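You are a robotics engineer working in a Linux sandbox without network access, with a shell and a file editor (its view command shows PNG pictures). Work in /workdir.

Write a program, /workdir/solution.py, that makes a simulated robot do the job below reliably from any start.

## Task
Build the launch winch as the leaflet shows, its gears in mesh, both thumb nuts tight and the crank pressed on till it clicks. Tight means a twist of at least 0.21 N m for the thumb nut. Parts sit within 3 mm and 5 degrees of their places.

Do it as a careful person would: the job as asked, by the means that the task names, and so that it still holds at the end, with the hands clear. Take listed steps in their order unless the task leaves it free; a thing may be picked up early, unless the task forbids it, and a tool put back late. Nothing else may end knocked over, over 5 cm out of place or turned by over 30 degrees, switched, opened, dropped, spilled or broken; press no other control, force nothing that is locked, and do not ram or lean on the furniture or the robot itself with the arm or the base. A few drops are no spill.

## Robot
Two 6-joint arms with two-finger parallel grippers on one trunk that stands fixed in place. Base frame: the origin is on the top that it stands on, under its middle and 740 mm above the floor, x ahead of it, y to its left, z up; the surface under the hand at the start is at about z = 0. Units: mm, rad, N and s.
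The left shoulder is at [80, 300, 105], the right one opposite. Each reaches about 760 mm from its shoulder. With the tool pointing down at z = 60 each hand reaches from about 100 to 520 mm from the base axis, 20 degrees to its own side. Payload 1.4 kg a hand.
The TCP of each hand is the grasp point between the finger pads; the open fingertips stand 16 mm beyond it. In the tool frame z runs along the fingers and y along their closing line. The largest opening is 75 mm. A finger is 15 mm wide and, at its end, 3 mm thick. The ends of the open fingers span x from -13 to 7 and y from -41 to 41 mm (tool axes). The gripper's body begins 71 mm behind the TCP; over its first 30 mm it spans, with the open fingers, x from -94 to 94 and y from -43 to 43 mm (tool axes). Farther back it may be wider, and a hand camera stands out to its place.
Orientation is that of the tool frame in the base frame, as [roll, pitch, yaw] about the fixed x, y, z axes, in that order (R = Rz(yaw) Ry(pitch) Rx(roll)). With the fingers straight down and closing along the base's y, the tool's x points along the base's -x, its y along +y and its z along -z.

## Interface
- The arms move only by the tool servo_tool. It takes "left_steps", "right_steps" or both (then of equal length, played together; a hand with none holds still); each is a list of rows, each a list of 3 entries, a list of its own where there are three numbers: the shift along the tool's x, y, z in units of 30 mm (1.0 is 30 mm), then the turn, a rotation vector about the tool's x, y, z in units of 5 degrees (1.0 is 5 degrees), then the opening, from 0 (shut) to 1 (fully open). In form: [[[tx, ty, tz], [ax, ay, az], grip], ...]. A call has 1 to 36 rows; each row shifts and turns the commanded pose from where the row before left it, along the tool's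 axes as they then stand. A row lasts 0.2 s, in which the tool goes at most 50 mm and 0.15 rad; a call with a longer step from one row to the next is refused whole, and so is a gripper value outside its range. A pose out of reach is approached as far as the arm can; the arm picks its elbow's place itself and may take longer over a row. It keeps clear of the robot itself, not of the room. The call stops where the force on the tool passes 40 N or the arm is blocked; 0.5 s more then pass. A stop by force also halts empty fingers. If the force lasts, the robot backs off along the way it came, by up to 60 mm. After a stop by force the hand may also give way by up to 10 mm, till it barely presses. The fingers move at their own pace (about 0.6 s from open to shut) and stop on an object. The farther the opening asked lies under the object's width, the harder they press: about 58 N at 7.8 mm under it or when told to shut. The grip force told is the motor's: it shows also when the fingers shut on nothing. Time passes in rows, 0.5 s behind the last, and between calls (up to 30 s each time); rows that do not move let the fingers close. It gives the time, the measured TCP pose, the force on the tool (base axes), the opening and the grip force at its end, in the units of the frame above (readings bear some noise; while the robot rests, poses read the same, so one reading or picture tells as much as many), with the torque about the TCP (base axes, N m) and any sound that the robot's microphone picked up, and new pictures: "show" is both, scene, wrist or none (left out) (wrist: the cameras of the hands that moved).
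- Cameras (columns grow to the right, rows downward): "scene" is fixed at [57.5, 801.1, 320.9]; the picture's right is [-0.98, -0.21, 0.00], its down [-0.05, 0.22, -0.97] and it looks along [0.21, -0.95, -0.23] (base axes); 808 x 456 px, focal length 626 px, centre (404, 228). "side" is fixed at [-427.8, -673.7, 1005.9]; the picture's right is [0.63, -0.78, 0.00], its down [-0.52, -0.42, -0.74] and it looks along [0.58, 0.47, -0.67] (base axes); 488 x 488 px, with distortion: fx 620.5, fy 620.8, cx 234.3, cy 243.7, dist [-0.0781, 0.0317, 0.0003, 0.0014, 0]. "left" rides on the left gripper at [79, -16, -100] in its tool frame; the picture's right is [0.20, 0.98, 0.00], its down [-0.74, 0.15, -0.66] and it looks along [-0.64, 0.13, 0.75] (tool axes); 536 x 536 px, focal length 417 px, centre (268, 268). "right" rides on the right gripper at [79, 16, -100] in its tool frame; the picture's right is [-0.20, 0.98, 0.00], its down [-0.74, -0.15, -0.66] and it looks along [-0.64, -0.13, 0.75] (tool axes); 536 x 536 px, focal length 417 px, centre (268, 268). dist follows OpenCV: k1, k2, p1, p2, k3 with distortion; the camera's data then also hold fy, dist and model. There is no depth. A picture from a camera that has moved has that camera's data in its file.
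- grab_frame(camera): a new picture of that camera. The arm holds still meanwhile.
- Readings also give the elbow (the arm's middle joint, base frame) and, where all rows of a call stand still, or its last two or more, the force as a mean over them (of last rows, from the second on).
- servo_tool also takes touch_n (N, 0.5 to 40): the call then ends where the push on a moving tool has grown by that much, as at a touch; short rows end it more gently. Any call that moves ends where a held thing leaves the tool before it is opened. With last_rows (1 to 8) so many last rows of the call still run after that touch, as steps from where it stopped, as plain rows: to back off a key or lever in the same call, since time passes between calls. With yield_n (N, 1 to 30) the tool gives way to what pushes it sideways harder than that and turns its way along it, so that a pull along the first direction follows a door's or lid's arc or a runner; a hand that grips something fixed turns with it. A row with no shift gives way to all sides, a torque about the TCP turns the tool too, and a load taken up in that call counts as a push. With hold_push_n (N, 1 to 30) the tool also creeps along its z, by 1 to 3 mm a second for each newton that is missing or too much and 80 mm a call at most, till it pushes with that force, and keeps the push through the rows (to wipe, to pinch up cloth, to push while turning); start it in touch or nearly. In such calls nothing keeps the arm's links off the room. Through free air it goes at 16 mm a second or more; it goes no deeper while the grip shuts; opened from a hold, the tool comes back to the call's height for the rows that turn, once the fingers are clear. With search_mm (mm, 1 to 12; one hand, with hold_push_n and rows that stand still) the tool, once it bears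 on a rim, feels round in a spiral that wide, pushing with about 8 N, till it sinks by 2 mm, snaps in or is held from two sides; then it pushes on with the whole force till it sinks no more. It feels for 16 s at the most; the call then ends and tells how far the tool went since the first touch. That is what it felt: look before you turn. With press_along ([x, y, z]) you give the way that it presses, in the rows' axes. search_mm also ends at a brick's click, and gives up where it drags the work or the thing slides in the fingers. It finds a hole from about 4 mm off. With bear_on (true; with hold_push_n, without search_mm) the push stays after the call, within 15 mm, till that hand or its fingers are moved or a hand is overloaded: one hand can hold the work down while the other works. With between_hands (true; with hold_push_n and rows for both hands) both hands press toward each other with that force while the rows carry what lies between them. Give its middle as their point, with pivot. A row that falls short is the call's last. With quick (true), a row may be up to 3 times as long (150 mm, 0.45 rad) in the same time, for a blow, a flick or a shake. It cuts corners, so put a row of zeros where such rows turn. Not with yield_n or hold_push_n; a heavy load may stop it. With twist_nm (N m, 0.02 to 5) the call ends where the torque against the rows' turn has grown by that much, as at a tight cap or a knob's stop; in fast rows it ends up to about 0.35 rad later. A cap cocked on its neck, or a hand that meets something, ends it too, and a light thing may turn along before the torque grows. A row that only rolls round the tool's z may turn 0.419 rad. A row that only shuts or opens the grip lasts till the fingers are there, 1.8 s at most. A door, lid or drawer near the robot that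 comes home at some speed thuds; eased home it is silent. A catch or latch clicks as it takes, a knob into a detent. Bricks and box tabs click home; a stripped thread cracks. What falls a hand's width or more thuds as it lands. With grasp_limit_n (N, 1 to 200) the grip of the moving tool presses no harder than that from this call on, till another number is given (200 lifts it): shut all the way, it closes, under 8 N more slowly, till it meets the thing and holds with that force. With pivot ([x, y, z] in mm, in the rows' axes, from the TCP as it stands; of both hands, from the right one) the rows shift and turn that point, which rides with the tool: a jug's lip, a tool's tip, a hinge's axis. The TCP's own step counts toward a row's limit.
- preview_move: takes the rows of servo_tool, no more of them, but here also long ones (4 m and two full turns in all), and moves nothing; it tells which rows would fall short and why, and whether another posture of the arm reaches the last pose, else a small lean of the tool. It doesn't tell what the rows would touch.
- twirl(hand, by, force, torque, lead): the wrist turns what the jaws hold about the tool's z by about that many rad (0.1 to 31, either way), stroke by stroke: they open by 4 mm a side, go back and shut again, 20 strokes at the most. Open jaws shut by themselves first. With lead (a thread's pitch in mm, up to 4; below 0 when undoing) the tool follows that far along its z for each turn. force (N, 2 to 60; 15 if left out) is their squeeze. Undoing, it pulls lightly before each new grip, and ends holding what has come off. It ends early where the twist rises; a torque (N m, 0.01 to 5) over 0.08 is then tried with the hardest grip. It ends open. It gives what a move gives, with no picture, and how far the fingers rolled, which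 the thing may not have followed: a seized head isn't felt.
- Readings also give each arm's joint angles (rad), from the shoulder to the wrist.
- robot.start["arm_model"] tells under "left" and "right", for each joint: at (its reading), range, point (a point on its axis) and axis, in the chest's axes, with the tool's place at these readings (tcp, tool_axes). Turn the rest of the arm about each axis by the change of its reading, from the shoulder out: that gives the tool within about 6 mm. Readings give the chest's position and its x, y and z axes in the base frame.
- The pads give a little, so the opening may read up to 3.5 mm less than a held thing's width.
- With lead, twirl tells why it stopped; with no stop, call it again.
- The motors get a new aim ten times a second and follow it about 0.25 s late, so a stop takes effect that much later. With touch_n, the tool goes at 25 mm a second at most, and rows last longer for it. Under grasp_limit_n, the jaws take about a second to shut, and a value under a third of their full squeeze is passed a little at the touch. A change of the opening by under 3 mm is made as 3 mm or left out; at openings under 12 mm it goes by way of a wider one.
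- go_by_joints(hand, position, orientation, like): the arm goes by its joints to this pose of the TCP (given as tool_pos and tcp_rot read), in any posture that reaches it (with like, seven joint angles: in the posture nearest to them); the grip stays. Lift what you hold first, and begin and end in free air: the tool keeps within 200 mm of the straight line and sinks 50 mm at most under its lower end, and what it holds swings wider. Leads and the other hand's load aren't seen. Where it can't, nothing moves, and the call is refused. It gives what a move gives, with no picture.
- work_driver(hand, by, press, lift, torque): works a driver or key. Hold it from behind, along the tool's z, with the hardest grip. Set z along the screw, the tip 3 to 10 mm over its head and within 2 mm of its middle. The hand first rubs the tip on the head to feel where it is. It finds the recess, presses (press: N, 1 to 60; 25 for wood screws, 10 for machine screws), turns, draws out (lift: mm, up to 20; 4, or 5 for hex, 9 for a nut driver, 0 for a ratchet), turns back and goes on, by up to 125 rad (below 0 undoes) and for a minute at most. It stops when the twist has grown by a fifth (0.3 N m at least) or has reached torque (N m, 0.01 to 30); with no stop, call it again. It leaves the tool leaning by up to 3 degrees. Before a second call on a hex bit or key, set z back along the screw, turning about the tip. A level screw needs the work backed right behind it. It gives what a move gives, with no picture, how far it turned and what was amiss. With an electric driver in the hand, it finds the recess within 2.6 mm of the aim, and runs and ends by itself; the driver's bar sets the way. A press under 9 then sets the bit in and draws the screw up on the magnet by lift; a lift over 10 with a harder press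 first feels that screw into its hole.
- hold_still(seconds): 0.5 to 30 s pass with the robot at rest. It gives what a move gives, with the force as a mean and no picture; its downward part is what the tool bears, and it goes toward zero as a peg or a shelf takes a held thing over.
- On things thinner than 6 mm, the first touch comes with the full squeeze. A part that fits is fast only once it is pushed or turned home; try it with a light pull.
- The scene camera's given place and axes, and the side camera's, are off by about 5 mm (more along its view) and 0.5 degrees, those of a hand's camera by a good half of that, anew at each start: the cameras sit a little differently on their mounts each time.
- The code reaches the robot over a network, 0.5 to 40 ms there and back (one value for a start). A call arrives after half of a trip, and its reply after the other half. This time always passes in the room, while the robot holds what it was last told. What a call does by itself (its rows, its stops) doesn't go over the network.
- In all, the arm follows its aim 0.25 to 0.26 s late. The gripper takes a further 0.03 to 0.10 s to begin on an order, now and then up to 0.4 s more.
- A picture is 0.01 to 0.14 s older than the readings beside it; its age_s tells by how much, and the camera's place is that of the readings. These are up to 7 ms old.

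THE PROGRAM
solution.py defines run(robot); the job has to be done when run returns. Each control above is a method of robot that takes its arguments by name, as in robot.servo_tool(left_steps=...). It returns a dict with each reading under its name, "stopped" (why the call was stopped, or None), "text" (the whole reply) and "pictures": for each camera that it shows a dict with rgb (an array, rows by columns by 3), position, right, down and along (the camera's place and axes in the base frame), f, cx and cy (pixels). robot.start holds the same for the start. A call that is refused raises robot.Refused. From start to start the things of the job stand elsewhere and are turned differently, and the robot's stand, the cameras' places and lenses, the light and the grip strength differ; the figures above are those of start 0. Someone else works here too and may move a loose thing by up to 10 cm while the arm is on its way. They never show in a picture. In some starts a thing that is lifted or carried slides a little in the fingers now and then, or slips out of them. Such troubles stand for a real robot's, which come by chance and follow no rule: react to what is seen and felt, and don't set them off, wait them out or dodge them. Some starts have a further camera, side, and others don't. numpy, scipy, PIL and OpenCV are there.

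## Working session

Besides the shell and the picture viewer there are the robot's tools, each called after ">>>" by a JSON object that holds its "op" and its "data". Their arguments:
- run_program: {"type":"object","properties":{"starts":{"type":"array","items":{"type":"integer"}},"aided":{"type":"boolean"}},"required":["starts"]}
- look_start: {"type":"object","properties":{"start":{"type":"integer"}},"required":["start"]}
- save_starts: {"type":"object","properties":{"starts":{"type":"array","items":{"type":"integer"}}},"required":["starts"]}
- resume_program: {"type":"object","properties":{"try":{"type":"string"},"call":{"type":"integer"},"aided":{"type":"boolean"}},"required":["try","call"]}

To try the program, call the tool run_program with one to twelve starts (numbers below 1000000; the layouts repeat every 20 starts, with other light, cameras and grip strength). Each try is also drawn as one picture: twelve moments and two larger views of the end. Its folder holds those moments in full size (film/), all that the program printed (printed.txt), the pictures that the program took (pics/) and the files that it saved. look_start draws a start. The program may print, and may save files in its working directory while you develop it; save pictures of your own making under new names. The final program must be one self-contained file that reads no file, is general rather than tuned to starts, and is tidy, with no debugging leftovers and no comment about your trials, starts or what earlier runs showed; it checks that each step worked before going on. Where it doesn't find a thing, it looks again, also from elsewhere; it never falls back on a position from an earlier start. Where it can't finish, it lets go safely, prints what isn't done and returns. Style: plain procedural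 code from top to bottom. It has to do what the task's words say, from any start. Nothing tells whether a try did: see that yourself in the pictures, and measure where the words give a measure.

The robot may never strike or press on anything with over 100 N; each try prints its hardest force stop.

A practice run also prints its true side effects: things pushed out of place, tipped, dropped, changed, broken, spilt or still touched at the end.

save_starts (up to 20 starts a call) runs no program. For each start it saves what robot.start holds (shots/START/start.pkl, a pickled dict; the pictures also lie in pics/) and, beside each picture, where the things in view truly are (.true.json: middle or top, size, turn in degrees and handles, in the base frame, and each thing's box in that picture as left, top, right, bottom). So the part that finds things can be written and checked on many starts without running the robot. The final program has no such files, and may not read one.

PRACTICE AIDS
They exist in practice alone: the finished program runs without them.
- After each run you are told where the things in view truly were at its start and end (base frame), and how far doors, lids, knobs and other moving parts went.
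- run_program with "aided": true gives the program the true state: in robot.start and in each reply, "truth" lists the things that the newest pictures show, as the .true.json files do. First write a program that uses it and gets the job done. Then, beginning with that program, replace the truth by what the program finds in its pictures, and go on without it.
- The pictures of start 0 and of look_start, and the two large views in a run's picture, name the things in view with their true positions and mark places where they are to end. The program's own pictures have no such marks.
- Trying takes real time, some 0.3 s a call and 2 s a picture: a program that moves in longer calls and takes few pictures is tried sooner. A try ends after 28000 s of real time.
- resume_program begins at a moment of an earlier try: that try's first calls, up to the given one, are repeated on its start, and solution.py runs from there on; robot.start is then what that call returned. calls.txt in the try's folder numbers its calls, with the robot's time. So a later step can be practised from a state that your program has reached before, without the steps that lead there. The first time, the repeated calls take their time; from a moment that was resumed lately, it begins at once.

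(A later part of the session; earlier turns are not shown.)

```bash
cd /workdir; cat src/d_vision.py src/e_room.py src/f_find.py
```

```text
# ---------------------------------------------------------------- pictures

def project(view, camera, points):
    local = carry(inverse(camera), points)
    return local[..., :2] / np.maximum(local[..., 2:], 1.0) * view.focal + view.centre


def ray_through(view, pixel):
    return view.camera[:3, :3] @ np.r_[(np.asarray(pixel) - view.centre) / view.focal, 1.0]


def on_level(view, pixel, height):
    """Where a pixel's ray meets a level plane."""
    ray, eye = ray_through(view, pixel), view.camera[:3, 3]
    return eye + ray * (height - eye[2]) / min(ray[2], -1e-3)


def fill(mask, pixels, value=1):
    cv2.fillPoly(mask, [np.round(np.clip(pixels, -4000, 4000) * 8).astype(np.int32)], value, shift=3)


def hull(pixels):
    return cv2.convexHull(np.float32(pixels))[:, 0]


def hand_mask(view, arm, opening):
    """Where the hand itself is in its camera's picture."""
    mask = np.zeros(view.size, np.uint8)
    mount = camera_mount(arm)
    tip = ('tip_near', 'tip_far', 'tip_back', 'knuckle', 'pad_far', 'flank_far', 'root_near')
    root = ('knuckle', 'back', 'flank_far', 'root_near', 'root_back', 'root_far', 'root_far_back')
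    for side in (1, -1):
        for names in (tip, root):
            fill(mask, hull(project(view, mount, finger_corners(names, side, opening))))
    body = [SLIDER + (x, y, z) for x in (0, 15) for y in (-60, 60) for z in (0, -28)]
    fill(mask, hull(project(view, mount, body)))
    return cv2.dilate(mask, np.ones((7, 7), np.uint8)) > 0


def make_view(arm, picture):
    """A picture, readied for measuring, with the camera's pose as the arm's model has it."""
    rgb = np.float32(picture['rgb'])
    world.pictures += 1
    view = SimpleNamespace(arm=arm, number=world.pictures, size=rgb.shape[:2], focal=picture['f'], joints=joints_now(arm),
                           centre=np.array([picture['cx'], picture['cy']]) - 0.5,
                           opening=world.reply[arm.hand + '_grip_width'], rgb=cv2.GaussianBlur(rgb, (0, 0), 0.8),
                           tones=cv2.GaussianBlur(np.sqrt(rgb + 4), (0, 0), 0.6))
    place_view(view)
    return view


def place_view(view):
    view.camera = true_tool(view.arm, view.joints) @ camera_mount(view.arm)
    view.mask = hand_mask(view, view.arm, view.opening)


def sample(image, pixels):
    return cv2.remap(image, np.float32(pixels), None, cv2.INTER_LINEAR, borderMode=cv2.BORDER_REPLICATE)


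def in_sight(view, pixels):
    spots = np.clip(np.round(pixels), 0, np.array(view.size[::-1]) - 1).astype(int)
    return (np.abs(pixels - view.centre) < view.centre - 4).all(-1) & ~view.mask[spots[..., 1], spots[..., 0]]


def pixels_and_normals(view, camera, points, ways):
    pixels = project(view, camera, points)
    along = unit(project(view, camera, points + 0.1 * ways) - pixels)
    return pixels, along[:, ::-1] * [-1, 1]


def nearest_edges(view, pixels, normals, reach):
    """For each pixel, how far along its normal the likeliest edge lies, and how strong it is."""
    steps = np.arange(-reach - 1, reach + 1.01, 0.5)
    line = pixels[:, None] + steps[None, :, None] * normals[:, None]
    along = (normals[:, ::-1] * [1, -1])[:, None]
    profile = sum(sample(view.tones, line + k * along) for k in (-1, 0, 1)) / 3
    rise = profile[:, 2:] - profile[:, :-2]
    slope = np.linalg.norm(rise, axis=2) if rise.ndim == 3 else np.maximum(rise, 0)
    steps = steps[2:-2]
    peaks = (slope[:, 1:-1] >= slope[:, :-2]) & (slope[:, 1:-1] > slope[:, 2:])
    merit = slope[:, 1:-1] * peaks * np.exp(-0.8 * (steps / reach) ** 2)
    best, rows = merit.argmax(1), np.arange(len(pixels))
    before, top, after = (slope[rows, best + k] for k in range(3))
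    fine = np.clip(0.25 * (before - after) / np.minimum(before - 2 * top + after, -1e-6), -0.3, 0.3)
    return steps[best] + fine, top * peaks.any(1)


def edge_score(view, pixels, normals, shifts):
    """How well edges show at these pixels, for each shift of them all."""
    spots = pixels[None] + shifts[:, None]
    step = np.linalg.norm(sample(view.tones, spots + normals) - sample(view.tones, spots - normals), axis=2)
    return np.minimum(step, 1.5).mean(1)


def grid(reach, step):
    steps = np.arange(-reach, reach + 1e-6, step)
    return np.stack(np.meshgrid(steps, steps), -1).reshape(-1, 2)


def best_shift(view, T, points, ways, reach, step):
    """Swings a pose round the camera to where its edges show best; gives the score and the pose, in camera axes."""
    pixels, normals = pixels_and_normals(view, inverse(T), points, ways)
    shifts = grid(reach, step)
    scores = edge_score(view, pixels, normals, shifts)
    before, after = (np.r_[(pixels.mean(0) + shift - view.centre) / view.focal, 1] for shift in (0, shifts[scores.argmax()]))
    return scores.max(), pose(turn=np.cross(unit(before), unit(after))) @ T


def fit_edges(sights, start, doubt, reaches, centre=None):
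    """Moves a pose till the edges that ride on it lie on the pictures' edges.

    sights(T) lists (view, camera, points, directions), the last two in T's axes. doubt is the
    covariance of the pose round its centre. Gives the pose, its covariance and the share of edges found.
    """
    centre = start if centre is None else centre
    T, belief, found = start, np.linalg.inv(doubt), 0.0
    information = belief
    for reach in reaches:
        seen = [sight for sight in sights(T) if len(sight[2])]
        if not seen:
            return T, doubt, 0.0
        slopes, gaps, strengths = [], [], []
        for view, camera, points, ways in seen:
            pixels, normals = pixels_and_normals(view, inverse(T) @ camera, points, ways)
            gap, strength = nearest_edges(view, pixels, normals, reach)
            moved = [project(view, inverse(nudged(T, step)) @ camera, points) for step in np.eye(6) * 1e-4]
            slopes.append((((np.array(moved) - pixels) * normals).sum(2) / 1e-4).T)
            gaps.append(gap)
            strengths.append(strength)
        slopes, gaps, strengths = np.vstack(slopes), np.concatenate(gaps), np.concatenate(strengths)
        trust = np.clip((strengths - 0.15) / 0.7, 0, 1) / max(1.0, reach / 3) ** 2
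        step, home = np.zeros(6), offset(T, centre)
        for scale in (reach, reach / 2, reach / 3, reach / 4):
            weights = trust / (1 + ((gaps - slopes @ step) / max(scale, 0.5)) ** 2) ** 2
            information = belief + slopes.T @ (slopes * weights[:, None])
            step = np.linalg.solve(information, slopes.T @ (weights * gaps) + belief @ home)
        T = nudged(T, step)
        found = np.mean((np.abs(gaps - slopes @ step) < 1.0) & (strengths > 0.25))
    return T, np.linalg.inv(information), found


def things_in(view, but=None):
    """Kind and pose of all that is known to be about."""
    things = [('frame', board_pose())] if world.board_found else []
    things += [(part.kind, part.pose) for part in world.parts if part is not but]
    held = view.arm.held
    if held and held is not but:
        things.append((held.kind, view.camera @ inverse(camera_mount(view.arm)) @ held.pose))
    return things


def visible_edges(view, camera, kind, T, others):
    """Those edges of a thing that the camera should see, in the thing's axes."""
    eye = camera[:3, 3]
    points, ways = edges_of(kind, T, eye)
    keep = in_sight(view, project(view, camera, carry(T, points)))
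    points, ways = points[keep], ways[keep]
    for other, at, margin in [(kind, T, -0.15)] + [(other, at, 0.7) for other, at in others]:
        if len(points):
            keep = ~hidden_by(other, at, eye, carry(T, points), margin)
            points, ways = points[keep], ways[keep]
    return points, ways


def calibrate_mount(arm, views):
    """Finds how the camera sits on the hand, from the outline of the open fingers."""
    def gripper_edges(view):
        inward = -SIDE[arm.hand]
        lines = [(RAIL + inward * 9 * Y, RAIL + inward * 30 * Y, 10), (SLIDER - inward * 12 * Y, SLIDER - inward * 2 * Y, 6)]
        for side in (1, -1):
            for a, b, count in (('tip_back', 'knuckle', 14), ('knuckle', 'back', 14), ('tip_near', 'tip_far', 6),
                                ('tip_far', 'pad_far', 10), ('pad_far', 'flank_far', 14), ('tip_near', 'tip_back', 2)):
                lines.append((*finger_corners((a, b), side, view.opening), count))
        points = np.vstack([np.linspace(0.9 * a + 0.1 * b, 0.1 * a + 0.9 * b, count) for a, b, count in lines])
        ways = np.vstack([np.tile(unit(b - a), (count, 1)) for a, b, count in lines])
        keep = (np.abs(project(view, arm.mount, points) - view.centre) < view.centre - 20).all(1)
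        return points[keep], ways[keep]

    def sights(T):
        return [(view, np.eye(4), *gripper_edges(view)) for view in views]

    edges = [gripper_edges(view) for view in views]
    trials = []
    for step in [(x, y, z) for x, y in grid(7, 1) for z in (-8, -4, 0, 4, 8)]:
        mount = arm.mount @ pose(step)
        trials.append((sum(edge_score(view, *pixels_and_normals(view, mount, *edge), np.zeros((1, 2)))[0]
                           for view, edge in zip(views[:2], edges)), step))
    start, centre = inverse(arm.mount @ pose(max(trials)[1])), inverse(arm.mount)
    doubt = np.diag(np.r_[np.full(3, 3.0), np.full(3, 0.25 * DEG)] ** 2)
    T, _, found = fit_edges(sights, start, doubt, (8, 6, 4, 3, 2, 2), centre)
    arm.mount = inverse(T)
    return found


def board_in_camera(view, state, joints):
    arm = view.arm
    return inverse(true_tool(arm, joints, state[arm.states]) @ camera_mount(arm, state[arm.states])) @ board_pose(state)


def register(view, starts=None):
    """Measures the camera's pose against the board and corrects the arm's model with it (a Kalman step)."""
    place_view(view)
    expected = board_in_camera(view, world.state, view.joints)
    by_state = np.zeros((6, len(world.state)))
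    for i in [*range(len(world.state))[view.arm.states], -4, -3, -2, -1]:
        state = world.state.copy()
        state[i] += 1e-4
        by_state[:, i] = offset(expected, board_in_camera(view, state, view.joints)) / 1e-4
    by_joint = np.array([offset(expected, board_in_camera(view, world.state, view.joints + step))
                         for step in np.diag(JOINT_NOISE)]).T
    doubt = by_state @ world.doubt @ by_state.T + by_joint @ by_joint.T + np.diag([0.02] * 3 + [2e-7] * 3)
    board, things = board_pose(), things_in(view)[1:]
    warmth = SimpleNamespace(focal=view.focal, centre=view.centre,
                             tones=12 * np.log(view.tones[..., 0] / view.tones[..., 2]))

    def frame_sights(T):
        return [(view, np.eye(4), *visible_edges(view, board @ inverse(T), 'frame', board, things))]

    def sights(T):
        border = visible_edges(view, board @ inverse(T), 'mat', board, things + [('frame', board)])
        return frame_sights(T) + [(warmth, np.eye(4), *border)]

    if starts:
        starts = [fit_edges(frame_sights, T, doubt, (6, 5, 4, 3), expected)[0] for T in starts]
        reaches = (10, 6, 4, 3, 2, 2)
    else:
        (_, _, points, ways), (_, _, border, _) = sights(expected)
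        every = np.vstack([points, border])
        if len(every) < 12:
            return 0.0
        spread = np.array([project(view, inverse(nudged(expected, step)), every) for step in np.linalg.cholesky(doubt).T])
        spread -= project(view, inverse(expected), every)
        reach = np.clip(3 * np.median(np.sqrt((spread ** 2).sum((0, 2)))), 4, 70)
        starts, reaches = [expected], (reach, max(3, reach / 2), 3, 2, 2)
        if reach > 7 and len(points) > 100:
            starts, reaches = [best_shift(view, expected, points, ways, reach, 2)[1]], (10, 8, 6, 5, 4, 3, 2, 2)
        elif reach > 20:
            return 0.0
    T, left, found = max((fit_edges(sights, T, doubt, reaches, expected) for T in starts), key=lambda fit: fit[2])
    change = offset(expected, T)
    if found < (0.5 if reaches[0] < 10 else 0.7) or change @ np.linalg.solve(doubt, change) > 60:
        return 0.0
    gain = world.doubt @ by_state.T @ np.linalg.inv(doubt)
    world.state = world.state + gain @ change
    world.doubt = world.doubt - gain @ (doubt - left) @ gain.T
    view.camera = board_pose() @ inverse(T)
    for part in world.parts:
        part.pose = board_pose() @ inverse(board) @ part.pose
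    return found
# ---------------------------------------------------------------- room to move

FULL_OPENING = 75.0
JOINT_MARGIN = 0.05


def carry_all(poses, points):
    return points @ np.swapaxes(poses[:, :3, :3], 1, 2) + poses[:, None, :3, 3]


def hand_balls(arm, opening):
    """Balls that cover the hand: their centres in tool axes, and their radii."""
    balls = []
    for z in (15, 11, 6, 0, -7, -15, -24, -34, -45, -56, -66):
        far = np.interp(z, (-66, -37.5, 1.1, 15), (-78, -52.6, -17.6, -5))
        faces = np.interp(z, (-66, 1.1), (3.5, 0)), np.interp(z, (-66, -48, -12, 15), (26, 22.3, 7.5, 2.8))
        balls += [(x, side * (opening / 2 + y), z, max(-z / 30, 0))
                  for x in np.linspace(far, 6.4, 3 + (15 - z) // 11) for y in faces for side in (1, -1)]
    balls += [(x, y, -78, 14) for x in np.linspace(-84, 5, 8) for y in np.linspace(-36, 36, 6)]
    balls += [(-44, 0, z, 44) for z in (-125, -165, -205)]
    eye = arm.mount[:3, 3]
    balls += [(*point, 14) for point in np.linspace((0, 0, -140), eye - 30 * arm.mount[:3, 2], 5)]
    balls += [(*(eye - back * arm.mount[:3, 2]), 24) for back in (5, 22)]
    return np.array(balls)


def part_balls(kind, T):
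    points = np.vstack([at_height(rim_samples(p)[0][::3], height) for p in solids(kind)
                        for height in np.linspace(p.low, p.high, 2 + int((p.high - p.low) / 12))])
    return np.c_[carry(T, points), np.zeros(len(points))]


def ground_at(points):
    """The height of the board or the table under these points."""
    if not world.board_found:
        return np.zeros(np.shape(points)[:-1])
    local = carry(inverse(board_pose()), points)
    return (np.abs(local[..., :2] - BOARD_MIDDLE) < BOARD_HALF).all(-1) * BOARD_TOP + board_pose()[2, 3]


def room_from(things, tools, balls):
    """For each tool pose, how near the balls come to these things."""
    points = carry_all(tools, balls[:, :3])
    room = np.full(points.shape[:2], 30.0)
    for kind, T in things:
        near = np.linalg.norm(points - T[:3, 3], axis=2) - balls[:, 3] < (330 if kind == 'frame' else 150)
        near &= points[..., 2] - balls[:, 3] < 150
        room[near] = np.minimum(room[near], distance_to(kind, T, points[near]) - (near * balls[:, 3])[near])
    return room.min(1)


def room_over_ground(tools, balls):
    points = carry_all(tools, balls[:, :3])
    return (points[..., 2] - balls[:, 3] - ground_at(points)).min(1)


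def room_in_bounds(tools, balls):
    """How far the balls keep from the leaflet behind the board and from what lies beyond its ends."""
    points, radii = carry_all(tools, balls[:, :3]), balls[:, 3]
    if not world.board_found:
        return np.minimum(points[..., 2] - 105, world.farthest + 0.5 * points[..., 2] - points[..., 0]).min(1)
    x, y, z = np.moveaxis(carry(inverse(board_pose()), points), -1, 0)
    leaflet = np.max([(198 + 0.6 * z - x) / 1.17, np.abs(y) - 240, z - 285], axis=0)
    cloths = np.maximum(np.minimum(y + 420, 430 - y), z - np.where(y < 0, 105, 65))
    return (np.minimum(leaflet, cloths) - radii).min(1)


def distance_to_link(points, start, end):
    along = (end - start)[:, None]
    share = np.clip(((points - start[:, None]) * along).sum(-1) / (along ** 2).sum(-1), 0, 1)
    return np.linalg.norm(points - start[:, None] - share[..., None] * along, axis=-1)


def room_from_robot(arm, joints, balls):
    """How near the hand comes to its own arm and to the trunk, and the forearm to the table."""
    tools, links, _ = chain(arm, joints)
    balls = np.vstack([balls[balls[:, 3] > 0][::3], balls[-2:], balls[:4]])
    points = carry_all(tools, balls[:, :3])
    foot, zero = links[:, 0] * [1, 1, 0], np.zeros((len(joints), 3))
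    room = [distance_to_link(points, links[:, 1], links[:, 2]) - 42,
            distance_to_link(points, foot, foot + 90 * Z) - 45,
            distance_to_link(points, zero, zero + 50 * Z) - 60,
            distance_to_link(points, zero, zero + (-150, 0, 450)) - 25]
    return np.minimum((np.min(room, axis=0) - balls[:, 3]).min(1), links[:, 3:5, 2].min(1) - 90)


def obstacles(but=None):
    things = [('frame', board_pose())] if world.board_found else []
    return things + [(part.kind, part.pose) for part in world.parts if part is not but]


def free_room(arm, joints, balls):
    """For each of these joint readings, how near the hand and its load come to anything."""
    tools = true_tool(arm, joints)
    return np.min([room_from(obstacles(), tools, balls), room_over_ground(tools, balls),
                   room_in_bounds(tools, balls) + 10, room_from_robot(arm, joints, balls) + 10], axis=0)


def moving_balls(arm):
    balls = hand_balls(arm, world.reply[arm.hand + '_grip_width'])
    return np.vstack([part_balls(arm.held.kind, arm.held.pose), balls]) if arm.held else balls


def raised(arm, joints, level, radius):
    """The joint readings for the same pose at least this high and this far from the arm's foot, leaning if need be."""
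    T = true_tool(arm, joints)
    out = (T[:3, 3] - arm.points[0]) * [1, 1, 0]
    T = shifted(T, max(level - T[2, 3], 0) * Z + max(radius - np.linalg.norm(out), 0) * unit(out))
    options = readings_for(arm, np.array([turned_about(T, T[:3, 3], np.cross(unit(out), Z) * lean * DEG)
                                          for lean in (0, 4, 8, 14, -8, 20, -16, 28, 36, -28)]))
    fitting = options[leeway(arm, options) > JOINT_MARGIN / 2]
    return fitting[0] if len(fitting) else joints


def fine_path(corners, step):
    legs = [np.linspace(a, b, 2 + int(np.abs(b - a).max() / step))[1:] for a, b in zip(corners, corners[1:])]
    return np.vstack([corners[0], *legs])


def route(arm, goal):
    """Joint readings to pass on the way to the goal: the lowest way that is free."""
    start, balls = joints_now(arm), moving_balls(arm)
    wanted = min(12.0, free_room(arm, np.array([start, goal]), balls).min() - 1.5)
    best = None
    for level, radius in [(0, 0), (70, 0), (100, 0), (130, 0), (160, 0), (160, 240), (195, 260), (230, 300)]:
        corners = [start, raised(arm, start, level, 0), raised(arm, start, level, radius),
                   raised(arm, goal, level, radius), raised(arm, goal, level, 0), goal]
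        room = free_room(arm, fine_path(corners, 0.03), balls).min()
        if best is None or room > best[0]:
            best = room, corners
        if room >= wanted:
            break
    if best[0] < min(wanted, 3):
        raise Trouble('there is no free way')
    return best[1]


# ---------------------------------------------------------------- moving

def row(arm, step=np.zeros(6)):
    return [[float(v) for v in step[:3] / 30], [float(v) for v in step[3:] / (5 * DEG)], float(arm.grip)]


def send(arm, rows, **options):
    """Plays rows; gives the reason if they were stopped."""
    for first in range(0, len(rows), 36):
        world.reply = world.robot.servo_tool(**{arm.hand + '_steps': rows[first:first + 36]}, show='none', **options)
        if world.reply['stopped']:
            return world.reply['stopped']
    return None


def rows_along(arm, poses, pace):
    """Rows that follow these poses, by about pace mm each, starting and ending gently."""
    steps = np.array([offset(a, b) for a, b in zip(poses, poses[1:])])
    effort = np.max([np.linalg.norm(steps[:, :3], axis=1) / pace, np.linalg.norm(steps[:, 3:], axis=1) / 0.13], axis=0)
    marks = np.r_[0, np.cumsum(effort + 1e-9)]
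    shares = np.r_[0.5, np.ones(int(marks[-1])), 0.5] if marks[-1] > 0.5 else np.ones(1)
    rows, at = [], poses[0]
    for mark in np.cumsum(shares) / shares.sum() * marks[-1]:
        i = min(np.searchsorted(marks, mark) - 1, len(steps) - 1)
        then = nudged(poses[i], steps[i] * (mark - marks[i]) / (marks[i + 1] - marks[i]))
        rows.append(row(arm, offset(at, then)))
        at = then
    return rows


def rows_to(arm, tools, pace):
    """Rows that take the tool in straight lines through these true poses."""
    joints = readings_for(arm, inverse(arm.slip) @ np.array(tools))
    if leeway(arm, joints).min() < -0.01:
        raise Trouble('the place is out of reach')
    return rows_along(arm, [read_tool(arm.hand), *chain(arm, joints)[0]], pace)


def miss(arm, tool):
    """How far the tool is from a pose, in mm; a degree counts as 2 mm."""
    gap = offset(tool_now(arm), tool)
    return max(np.linalg.norm(gap[:3]), 2 * np.linalg.norm(gap[3:]) / DEG)


def glide(arm, tool, pace=12.0):
    """A short straight move."""
    stopped = send(arm, rows_to(arm, [tool], pace) + [row(arm)])
    if stopped:
        raise Trouble('the arm was stopped: ' + stopped)


def settle(arm, tool, within=0.4, pace=12.0):
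    """A short straight move, repeated till the readings show the tool to be there."""
    for _ in range(5):
        glide(arm, tool, pace)
        if miss(arm, tool) < within:
            break


def travel(arm, tool):
    """Takes the hand to a true pose by a free way, after the other arm has made room."""
    for other in world.arms.values():
        if other is not arm:
            park(other)
    follow(arm, tool)


def follow(arm, tool):
    goal = readings_for(arm, tool)[0]
    if leeway(arm, goal) < 0:
        raise Trouble('the place is out of reach')
    arm.parked, arm.slip = False, np.eye(4)
    for _ in range(2):
        poses = chain(arm, fine_path(route(arm, goal), 0.05))[0]
        stopped = send(arm, rows_along(arm, poses, 28.0 if arm.held else 42.0) + [row(arm)])
        if stopped:
            raise Trouble('the arm was stopped: ' + stopped)
        if miss(arm, tool) < 15:
            return
    raise Trouble('the arm fell short')


def park(arm):
    """Takes an arm to its own side, out of the other's way."""
    if not arm.parked:
        swing = SIDE[arm.hand] * 50 * DEG
        spot = arm.points[0] * [1, 1, 0] + (250 * np.cos(swing), 250 * np.sin(swing), 185)
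        follow(arm, pose(spot) @ tool_turn(swing, 12 * DEG))
        arm.parked = True


def set_opening(arm, opening):
    arm.grip = float(np.clip(opening / FULL_OPENING, 0, 1))
    send(arm, [row(arm)] * 2)
    return world.reply[arm.hand + '_grip_width']


def photograph(arm):
    world.reply = world.robot.servo_tool(**{arm.hand + '_steps': [row(arm)]}, show='wrist')
    return make_view(arm, world.reply['pictures'][arm.hand])
# ---------------------------------------------------------------- finding things

BOARD_DOUBT = np.array([25.0, 25.0, 0.5, 4 * DEG])


def ring_spots(level, inner, outer):
    """The likeliest middles of a bright ring in a picture of a level plane, 1 mm to the pixel."""
    radius = np.linalg.norm(grid(18, 1), axis=1).reshape(37, 37)
    band, beside = (radius > inner) & (radius < outer), (radius > outer + 2) & (radius < 18.5)
    on, around, within = (cv2.filter2D(level, -1, np.float32(k / k.sum())) for k in (band, beside, radius < inner - 2))
    fit = on - np.maximum(around, within)
    rows, columns = np.nonzero((fit == cv2.dilate(fit, np.ones((15, 15)))) & (fit > 0.08))
    return sorted(zip(fit[rows, columns], rows, columns), reverse=True)[:6]


def board_through(eye, yellow_ray, red_ray, up):
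    """The board's pose that has its two rings on these rays and this upright."""
    yellow_ring, red_ring = (-ray / (ray @ up) for ray in (yellow_ray, red_ray))
    along = unit(yellow_ring - red_ring)
    scale = (HOLES[0] - HOLES[3]) / np.linalg.norm(yellow_ring - red_ring)
    return axes_pose([np.cross(along, up), along, up], eye + scale * yellow_ring - HOLES[0] * along - PLATE_TOP * up)


def find_board(view):
    """Finds the frame by its yellow and its red ring, and registers the picture with it."""
    eye = view.camera[:3, 3]
    x, y = np.meshgrid(*(at + np.arange(-400, 401) for at in eye[:2]), indexing='ij')
    plane = np.dstack([x, y, np.full(x.shape, PLATE_TOP)])
    pixels = project(view, view.camera, plane)
    red, green, blue = np.moveaxis(np.log(sample(view.rgb, pixels) + 8) * in_sight(view, pixels)[..., None], 2, 0)
    pairs = [(a * b, plane[i, j], plane[k, m]) for a, i, j in ring_spots(np.float32(green - blue), 8.7, 12.2)
             for b, k, m in ring_spots(np.float32(red - green), 10.0, 12.9) if abs(np.hypot(i - k, j - m) - 120) < 16]
    before = world.state, world.doubt, world.board_found
    for _, yellow_ring, red_ring in sorted(pairs, key=lambda pair: -pair[0])[:3]:
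        boards = [board_through(eye, yellow_ring - eye, red_ring - eye, unit(Z + lean))
                  for lean in 0.05 * np.array([0 * X, X, -X, Y, -Y])]
        if not world.board_found:
            world.state = np.r_[world.state[:-4], boards[0][:2, 3], 0, heading(boards[0][:3, 0])]
            world.doubt = np.pad(world.doubt[:-4, :-4], (0, 4)) + np.diag(np.r_[np.zeros(2 * ARM_STATES), BOARD_DOUBT ** 2])
            world.board_found = True
        if register(view, [inverse(view.camera) @ board for board in boards]):
            return True
        world.state, world.doubt, world.board_found = before
        place_view(view)
    return False
```

```bash
cd /workdir; cat src/g_parts.py src/h_search.py
```

```text
# ---------------------------------------------------------------- finding the parts

# The parts that a blob of each colour may belong to, and the blob's least and greatest area in square mm.
BLOBS = {'orange': (('bridge',), 900, 9000), 'blue': (('blue gear',), 400, 4500),
         'green': (('green gear',), 400, 4500), 'red': (('drum', 'crank'), 50, 4500),
         'yellow': (('nut', 'pinion'), 150, 2600), 'white': (('short spacer', 'tall spacer'), 50, 750)}
COLOUR = {kind: colour for colour, (kinds, _, _) in BLOBS.items() for kind in kinds}
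# The tilts, in degrees, at which a part may lie other than upright.
TILTS = {'axle': (90,), 'pinion': (98,), 'short spacer': (90, 30), 'tall spacer': (90, 30), 'bridge': (180,),
         'blue gear': (15, 121, 180), 'green gear': (15, 128, 180), 'drum': (15, 120, 180), 'nut': (18, 48, 90, 180)}
SURE, LIKELY = 0.82, 0.58


def balance_white(view):
    """Takes the mat's colour in a registered picture as this camera's grey."""
    spots = carry(board_pose(), at_height(grid(1, 0.04) * (BOARD_HALF - 12) + BOARD_MIDDLE, BOARD_TOP))
    pixels = project(view, view.camera, spots)
    pixels = pixels[in_sight(view, pixels) & (distance_to('frame', board_pose(), spots) > 25)]
    if len(pixels) > 80:
        view.arm.grey = np.median(np.log(sample(view.rgb, pixels[None])[0] + 8), axis=0)


def paints(view):
    """Which pixels have each of the parts' colours."""
    red, green, blue = np.moveaxis(np.float32(np.log(view.rgb + 8) - view.arm.grey), 2, 0)
    warm, lime = red - green, green - blue
    light = cv2.morphologyEx(blue, cv2.MORPH_TOPHAT, np.ones((33, 33), np.uint8))
    masks = dict(blue=(warm < -0.3) & (lime < -0.35), green=(warm < -0.35) & (lime > 0.18),
                 red=(warm > 0.65) & (lime < 0.4), orange=(warm > 0.45) & (lime > 0.55),
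                 yellow=(warm < 0.5) & (warm > -0.1) & (lime > 0.68),
                 white=(light > 0.25) & (blue > 0) & (np.abs(warm) < 0.13) & (np.abs(lime) < 0.2),
                 black=(green < -0.7) & (np.abs(warm) < 0.3) & (np.abs(lime) < 0.35))
    return {colour: mask & ~view.mask for colour, mask in masks.items()}


def silhouette(view, kind, T):
    mask = np.zeros(view.size, np.uint8)
    for p in solids(kind):
        points = carry(T, np.vstack([at_height(outline(p)[::2], height) for height in (p.low, p.high)]))
        if carry(inverse(view.camera), points)[:, 2].min() > 10:
            fill(mask, hull(project(view, view.camera, points)))
    return mask > 0


def grown(mask, by):
    return cv2.dilate(np.uint8(mask), np.ones((2 * by + 1, 2 * by + 1), np.uint8)) > 0


def covered_by(view, things):
    return np.any([view.mask] + [grown(silhouette(view, kind, T), 2) for kind, T in things if kind != 'frame'], axis=0)


def robot_mask(view):
    """Where the trunk, the arms' feet and the other arm are in a picture."""
    balls = [(*point, 60) for point in np.linspace((0, 0, 10), (-150, 0, 450), 12)]
    for arm in world.arms.values():
        tool, links, _ = chain(arm, joints_now(arm))
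        corners = [links[0] * [1, 1, 0], *links[1:3 if arm is view.arm else None]]
        balls += [(*point, 48) for a, b in zip(corners, corners[1:]) for point in np.linspace(a, b, 8)]
        if arm is not view.arm:
            balls += [(*carry(tool, ball[:3]), ball[3] + 12) for ball in moving_balls(arm)[::3]]
    mask = np.zeros(view.size, np.uint8)
    for *point, radius in balls:
        depth = carry(inverse(view.camera), point)[2]
        if depth > 1.5 * radius:
            cv2.circle(mask, np.int32(project(view, view.camera, point)).tolist(), int(radius * view.focal / depth), 1, -1)
    return mask > 0


def colour_match(view, kind, T, hidden):
    """The share of a part that has its colour, less the share of its surroundings that has it."""
    if kind not in COLOUR:
        return 1.0
    shape, paint = silhouette(view, kind, T), view.paints[COLOUR[kind]]
    halo = grown(shape, 5) & ~grown(shape, 2)
    if kind == 'crank':
        paint = paint | view.paints['black'] & shape
    inside, outside = ((paint & area & ~hidden).sum() / max((area & ~hidden).sum(), 20) for area in (shape, halo))
    if COLOUR[kind] == 'white':
        points = part_balls(kind, T)[:, :3]
        top = 0.8 * points[points[:, 2] > points[:, 2].max() - 3] + 0.2 * carry(T, middle_of(kind))
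        top[:, 2] += 0.1 * np.ptp(points[:, 2])
        inside = sample(np.float32(paint), project(view, view.camera, top)[None]).mean()
    return inside - 2 * outside


def middle_of(kind):
    return np.array([0, 0, max(p.high for p in solids(kind)) / 2])


def place_of(part):
    return carry(part.pose, middle_of(part.kind))


def is_level(T):
    return abs(T[2, 2]) > 0.999


def laid(view, kind, T):
    """The pose slid along the line of sight till the part rests on what is under it."""
    ray = unit(carry(T, middle_of(kind)) - view.camera[:3, 3])
    points = part_balls(kind, T)[:, :3]
    slides = np.arange(-80.0, 120.0, 4.0)
    for _ in range(2):
        moved = points + slides[:, None, None] * ray
        first = slides[np.argmax((moved[..., 2] - support_at(kind, moved)).min(1) < 0.5)]
        slides = first + np.arange(-4.0, 0.1, 0.25)
    return shifted(T, first * ray)


def support_at(kind, points):
    """The height of what may bear a part at these points."""
    x, y, _ = np.moveaxis(np.abs(carry(inverse(board_pose()), points) - (BRIDGE_REST if kind == 'bridge' else 0)), -1, 0)
    if kind == 'bridge':
        return ground_at(points) + (x < 20) * (y < 90) * (BRIDGE_REST[2] - BOARD_TOP)
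    return ground_at(points) + (x < 35) * (y < 119) * (PLATE_TOP - BOARD_TOP)


def rests(kind):
    """The ways in which a part may lie, in lots, the likeliest lot first."""
    step = 15 if kind in ('crank', 'bridge', 'pinion', 'axle') else 30
    headings = [spin(Z, yaw) for yaw in np.arange(0, 360, step) * DEG]
    if kind == 'crank':
        return [[turn @ spin(Y, 12 * DEG) @ spin(X, roll * DEG) for turn in headings for roll in (92, -92)] + headings,
                [turn @ spin(Y, -40 * DEG) @ spin(X, np.pi) for turn in headings]]
    level = headings if kind == 'bridge' else headings[:1]
    return [level, [turn @ spin(Y, tilt * DEG) for tilt in TILTS[kind] for turn in (headings if tilt < 180 else level)]]


def guesses_at(view, kind, turns, pixel):
    """A part in each of these orientations, on the ground where its colour lies at this pixel."""
    poses = []
    for turn in turns:
        anchor = np.array([KNOB, 0, 29]) if kind == 'crank' else middle_of(kind)
        anchor = anchor * (0.6 if teeth_of(kind) else 1.8 if COLOUR.get(kind) == 'white' and is_level(turn) else 1)
        spot = on_level(view, pixel, BOARD_TOP + carry(turn, anchor)[2] - part_balls(kind, turn)[:, 2].min())
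        poses.append(laid(view, kind, pose(spot) @ turn @ pose(-anchor)))
    return poses


def in_own_axes(T, spread):
    """The covariance, in a pose's own axes, for shifts and turns of this spread along the base's."""
    R = np.kron(np.eye(2), T[:3, :3])
    return R.T @ np.diag(np.square(spread)) @ R


def teeth_of(kind):
    return [p.teeth for p in SHAPES[kind] if p.teeth]


def matched(view, kind, poses, others, reach):
    """These poses, each shifted to where its edges show best; the best first."""
    trials = []
    for T in poses:
        points, ways = visible_edges(view, view.camera, kind, T, others)
        if len(points) > 12:
            score, moved = best_shift(view, inverse(view.camera) @ T, points, ways, reach, max(1.0, reach / 6))
            trials.append((score, shifted(T, carry(view.camera @ moved, middle_of(kind)) - carry(T, middle_of(kind)))))
    return [T for _, T in sorted(trials, key=lambda trial: -trial[0])]


def fit_part(view, kind, T, doubt, others, centre=None):
    """Fits a part's edges, trying each way that its teeth may stand. Gives its pose and the share of edges found."""
    def sights(at):
        return [(view, view.camera, *visible_edges(view, view.camera, kind, at, others))]

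    teeth = teeth_of(kind)
    rounds = [np.arange(-2, 3) / 5 / teeth[0], np.arange(-3, 4) / 28][:len(teeth)] if teeth else [np.zeros(1)]
    centre, found = T if centre is None else centre, 0.0
    for turns, reach, reaches in zip(rounds, (2, 0), ((4, 3, 2, 2), (2, 2))):
        for start in matched(view, kind, [T @ spin(Z, 2 * np.pi * turn) for turn in turns], others, reach)[:1]:
            turn = spin(Z, offset(centre, start)[5] if teeth else 0)
            R = np.kron(np.eye(2), turn[:3, :3])
            centre, doubt = centre @ turn, R.T @ doubt @ R
            T, _, found = fit_edges(sights, start, doubt, reaches, centre)
    return T, found


def fit_lying(view, kind, poses, others, hidden, reach):
    """The best of these guesses for a part on the ground, fitted: its merit, kind and pose."""
    fits = [(0.0, kind, None)]
    for T in matched(view, kind, poses, others, reach)[:3]:
        for _ in range(1 if is_level(T) else 2):
            tilt = 0.3 * DEG if is_level(T) else 8 * DEG
            lying = laid(view, kind, aligned(T, np.sign(T[2, 2]) * Z) if is_level(T) else T)
            T, found = fit_part(view, kind, lying, in_own_axes(lying, (4, 4, 1.5, tilt, tilt, 8 * DEG)), others)
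        lifted = abs(carry(T, middle_of(kind))[2] - carry(laid(view, kind, T), middle_of(kind))[2])
        off_colour = max(0.65 - colour_match(view, kind, T, hidden), 0)
        fits.append((found - 0.8 * off_colour - 0.02 * min(lifted, 6) - 0.04 * (T[2, 2] < 0.999), kind, T))
    return max(fits, key=lambda fit: fit[0])


def fit_blob(view, kinds, blob, others, hidden):
    """The part that best explains a blob of colour: its merit, kind and pose."""
    pixel = np.argwhere(blob).mean(0)[::-1]
    reach = 6 * view.focal / np.linalg.norm(on_level(view, pixel, 20) - view.camera[:3, 3])
    known = [part for part in world.parts if not part.fixed and (silhouette(view, part.kind, part.pose) & blob).any()]
    whole = not (grown(blob, 2) & view.mask).any() and not blob[[0, -1]].any() and not blob[:, [0, -1]].any()
    fits = []
    for lot in (None, 0, 1)[:3 if whole else 2]:
        for kind in kinds:
            poses = ([part.pose for part in known if part.kind == kind] if lot is None
                     else guesses_at(view, kind, rests(kind)[lot], pixel))
            fits.append(fit_lying(view, kind, poses, others, hidden, reach))
        best = max(fits, key=lambda fit: fit[0])
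        if best[0] > (SURE if whole else LIKELY) and (lot is not None or COLOUR[kinds[0]] != 'white'):
            break
    return best


def blobs_of(view, colour, taken):
    """The blobs of a colour that are of a part's size, near enough, and not explained yet."""
    kinds, least, most = BLOBS[colour]
    paint = cv2.morphologyEx(np.uint8(view.paints[colour]), cv2.MORPH_CLOSE, np.ones((3, 3), np.uint8))
    count, labels, stats, pixels = cv2.connectedComponentsWithStats(paint)
    for label in np.argsort(-stats[1:, cv2.CC_STAT_AREA]) + 1:
        spot = on_level(view, pixels[label], 20)
        away, size = spot - view.camera[:3, 3], stats[label, cv2.CC_STAT_AREA]
        area = size * ((away @ view.camera[:3, 2]) / view.focal) ** 2 * (unit(away) @ view.camera[:3, 2])
        if size > 40 and least < area < most and np.linalg.norm(away) < 450 and taken[labels == label].mean() < 0.6:
            if room_in_bounds(np.eye(4)[None], np.r_[spot, 0][None])[0] > -25:
                yield labels == label, area


def new_part(kind, T, merit=LIKELY, view=0, distance=500.0):
    """A loose part, with how well, in which picture and from how far it was seen."""
    return SimpleNamespace(kind=kind, pose=T, fixed=False, merit=merit, view=view, distance=distance)


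def note_part(view, merit, kind, T):
    """Enters a find in the list of parts, unless it was seen better before."""
    find = new_part(kind, T, merit, view.number, np.linalg.norm(carry(T, middle_of(kind)) - view.camera[:3, 3]))
    same = [part for part in world.parts if not part.fixed and COLOUR.get(part.kind) == COLOUR.get(kind)
            and np.linalg.norm(place_of(part) - place_of(find)) < (60 if kind == 'bridge' else 18)]
    if not same:
        world.parts.append(find)
    elif find.distance < 240 or find.merit - find.distance / 1000 > same[0].merit - same[0].distance / 1000:
        vars(same[0]).update(vars(find))
    else:
        same[0].view = view.number


def forget(part):
    world.parts = [other for other in world.parts if other is not part]


def plainly_shown(view, part):
    """Whether a part's place is in the picture, near, and not hidden."""
    points = part_balls(part.kind, part.pose)[:, :3]
    shown = in_sight(view, project(view, view.camera, points))
    for kind, T in things_in(view, but=part):
        shown &= ~hidden_by(kind, T, view.camera[:3, 3], points, 1.0)
    return shown.mean() > (0.4 if part.kind == 'bridge' else 0.8) and np.linalg.norm(place_of(part) - view.camera[:3, 3]) < 330


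def see_parts(view):
    """Brings the list of loose parts up to date with a picture."""
    taken = robot_mask(view)
    for colour, (kinds, _, _) in BLOBS.items():
        loose = [part for part in world.parts if not part.fixed and part.kind in kinds]
        others = [(kind, T) for kind, T in things_in(view) if not any(T is part.pose for part in loose)]
        hidden = covered_by(view, others) | frame_marks(view)
        explained = taken | hidden
        for blob, area in blobs_of(view, colour, explained):
            fitting = [kind for kind in kinds if colour != 'red' or (kind == 'drum') == (area > 450)]
            merit, kind, T = fit_blob(view, fitting, blob, others, hidden)
            if merit > LIKELY:
                note_part(view, merit, kind, T)
                explained |= grown(silhouette(view, kind, T), 3)
        for part in loose:
            if part.view != view.number and plainly_shown(view, part):
                nearer = np.linalg.norm(place_of(part) - view.camera[:3, 3]) < part.distance
                if colour_match(view, part.kind, part.pose, hidden) < 0.15 or nearer and part.merit < 0.7:
                    forget(part)


def frame_marks(view):
    """Where the frame's rings and posts are in a picture."""
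    mask = np.zeros(view.size, np.uint8)
    marks = [prism(15, PLATE_TOP, PLATE_TOP, (0, y)) for y in HOLES[::3]] + [prism(9, PLATE_TOP, STUD_TOP, (0, y)) for y in POSTS]
    for p in marks:
        points = carry(board_pose(), np.vstack([at_height(outline(p), height) for height in (p.low, p.high)]))
        if carry(inverse(view.camera), points)[:, 2].min() > 10:
            fill(mask, hull(project(view, view.camera, points)))
    return mask > 0


def stands_at(view, kind, T, others, tilt=2 * DEG):
    """Fits a part that should stand at this pose, held at its foot. Gives its pose and its merit."""
    T, found = fit_part(view, kind, T, np.diag(np.r_[0.6, 0.6, 1.5, tilt, tilt, 8 * DEG] ** 2), others)
    return T, found - 0.8 * max(0.5 - colour_match(view, kind, T, covered_by(view, others)), 0)


def see_axles(view):
    """Checks the holes of the rack for axles."""
    for at in RACK:
        T = board_pose() @ pose((*at, BOARD_TOP))
        there = [part for part in world.parts if part.kind == 'axle' and np.linalg.norm(part.pose[:3, 3] - T[:3, 3]) < 8]
        part = there[0] if there else new_part('axle', T)
        distance = np.linalg.norm(place_of(part) - view.camera[:3, 3])
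        others = things_in(view, but=part)
        shown, every = visible_edges(view, view.camera, 'axle', T, others)[0], edges_of('axle', T, view.camera[:3, 3])[0]
        if distance < 300 and len(shown) > 0.4 * len(every):
            T, merit = stands_at(view, 'axle', T, others)
            if merit > 0.7:
                note_part(view, merit, 'axle', T)
            elif merit < 0.4:
                forget(part)
# ---------------------------------------------------------------- looking about

def outlooks(arm):
    """High poses from which the hand's camera overlooks the table."""
    tools = []
    for swing in SIDE[arm.hand] * np.arange(-100, 41, 20) * DEG:
        for radius, height, lean in ((230, 180, 0), (260, 210, 15), (330, 145, 0), (370, 175, 15), (450, 140, 20)):
            spot = arm.points[0] * [1, 1, 0] + (radius * np.cos(swing), radius * np.sin(swing), height)
            tools += [pose(spot) @ tool_turn(swing, lean * DEG) @ spin(Z, roll * DEG) for roll in (-105, -70, -35, 0, 35, 70, 105)]
    tools = np.array(tools)
    joints = readings_for(arm, tools)
    fitting = leeway(arm, joints) > JOINT_MARGIN
    return tools[fitting][free_room(arm, joints[fitting], hand_balls(arm, FULL_OPENING)) > 25]


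def spots_in_sight(view, camera, spots, far=400):
    """Which of these spots on the table the camera shows near enough, with room round them."""
    away = spots - camera[:3, 3]
    seen = (np.linalg.norm(away, axis=1) < far) & (unit(away)[:, 2] < -0.45) & (away @ camera[:3, 2] > 50)
    for shift in ((18, 18, 0), (18, -18, 0), (-18, 18, 0), (-18, -18, 0), (0, 0, 40)):
        seen &= in_sight(view, project(view, camera, spots + shift))
    return seen


def best_outlook(spots, weights, arms):
    """The arm and the pose that show most of the weighted spots, for little travel."""
    options = []
    for arm in arms:
        now = tool_now(arm)
        for tool in outlooks(arm):
            camera = tool @ camera_mount(arm)
            nearness = 1.4 - np.linalg.norm(spots - camera[:3, 3], axis=1) / 500
            shown = (weights * nearness)[spots_in_sight(arm.lens, camera, spots)].sum()
            way = np.linalg.norm(tool[:3, 3] - now[:3, 3]) + 150 * np.linalg.norm(offset(now, tool)[3:]) + 300 * arm.parked
            options.append((shown / (1 + way / 1500), arm, tool))
    return max(options, key=lambda option: option[0])[1:]


def look_over(spots, weights, arms=None):
    """Takes the picture that shows most of the weighted spots, and lowers the weights of those it shows."""
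    arm, tool = best_outlook(spots, weights, arms or world.arms.values())
    weights[spots_in_sight(arm.lens, tool @ camera_mount(arm), spots)] *= 0.08
    arm.grip = 1.0
    travel(arm, tool)
    return look(arm)


def table_spots():
    """Spots on the table where a part may lie."""
    spots = at_height(grid(700, 20), 10)
    spots = spots[(spots[:, 0] > -30) & (spots[:, 0] < 560)]
    if world.board_found:
        spots = spots[room_in_bounds(np.array([pose(spot) for spot in spots]), np.zeros((1, 4))) > -10]
    return spots


def get_bearings():
    """Finds the board, and lets each camera see the frame well so that its arm's model is corrected."""
    spots = table_spots()
    weights = np.exp(-((spots[:, 0] - 280) / 130) ** 2 - (spots[:, 1] / 400) ** 2)
    for _ in range(14):
        if not world.board_found:
            look_over(spots, weights)
    if not world.board_found:
        raise Trouble('the frame is not to be found')
    for arm in sorted(world.arms.values(), key=lambda arm: arm.parked):
        marks = [(0, y, PLATE_TOP) for y in (*HOLES, *HOLES[::3], *POSTS)]
        weights, good = np.ones(len(marks)), 0
        for _ in range(6):
            if good < 2:
                good += look_over(carry(board_pose(), marks), weights, [arm]).registered
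                weights += 0.1 * np.random.default_rng(world.pictures).random(len(marks))


def survey():
    """Looks the board and its surroundings over, so that all that stands there is known."""
    spots = table_spots()
    margin = np.abs(carry(inverse(board_pose()), spots)[:, :2] - BOARD_MIDDLE) - BOARD_HALF
    weights = np.exp(-(np.maximum(margin.max(1), 0) / 90) ** 2)
    for _ in range(10):
        if weights.mean() > 0.09:
            look_over(spots, weights)
```

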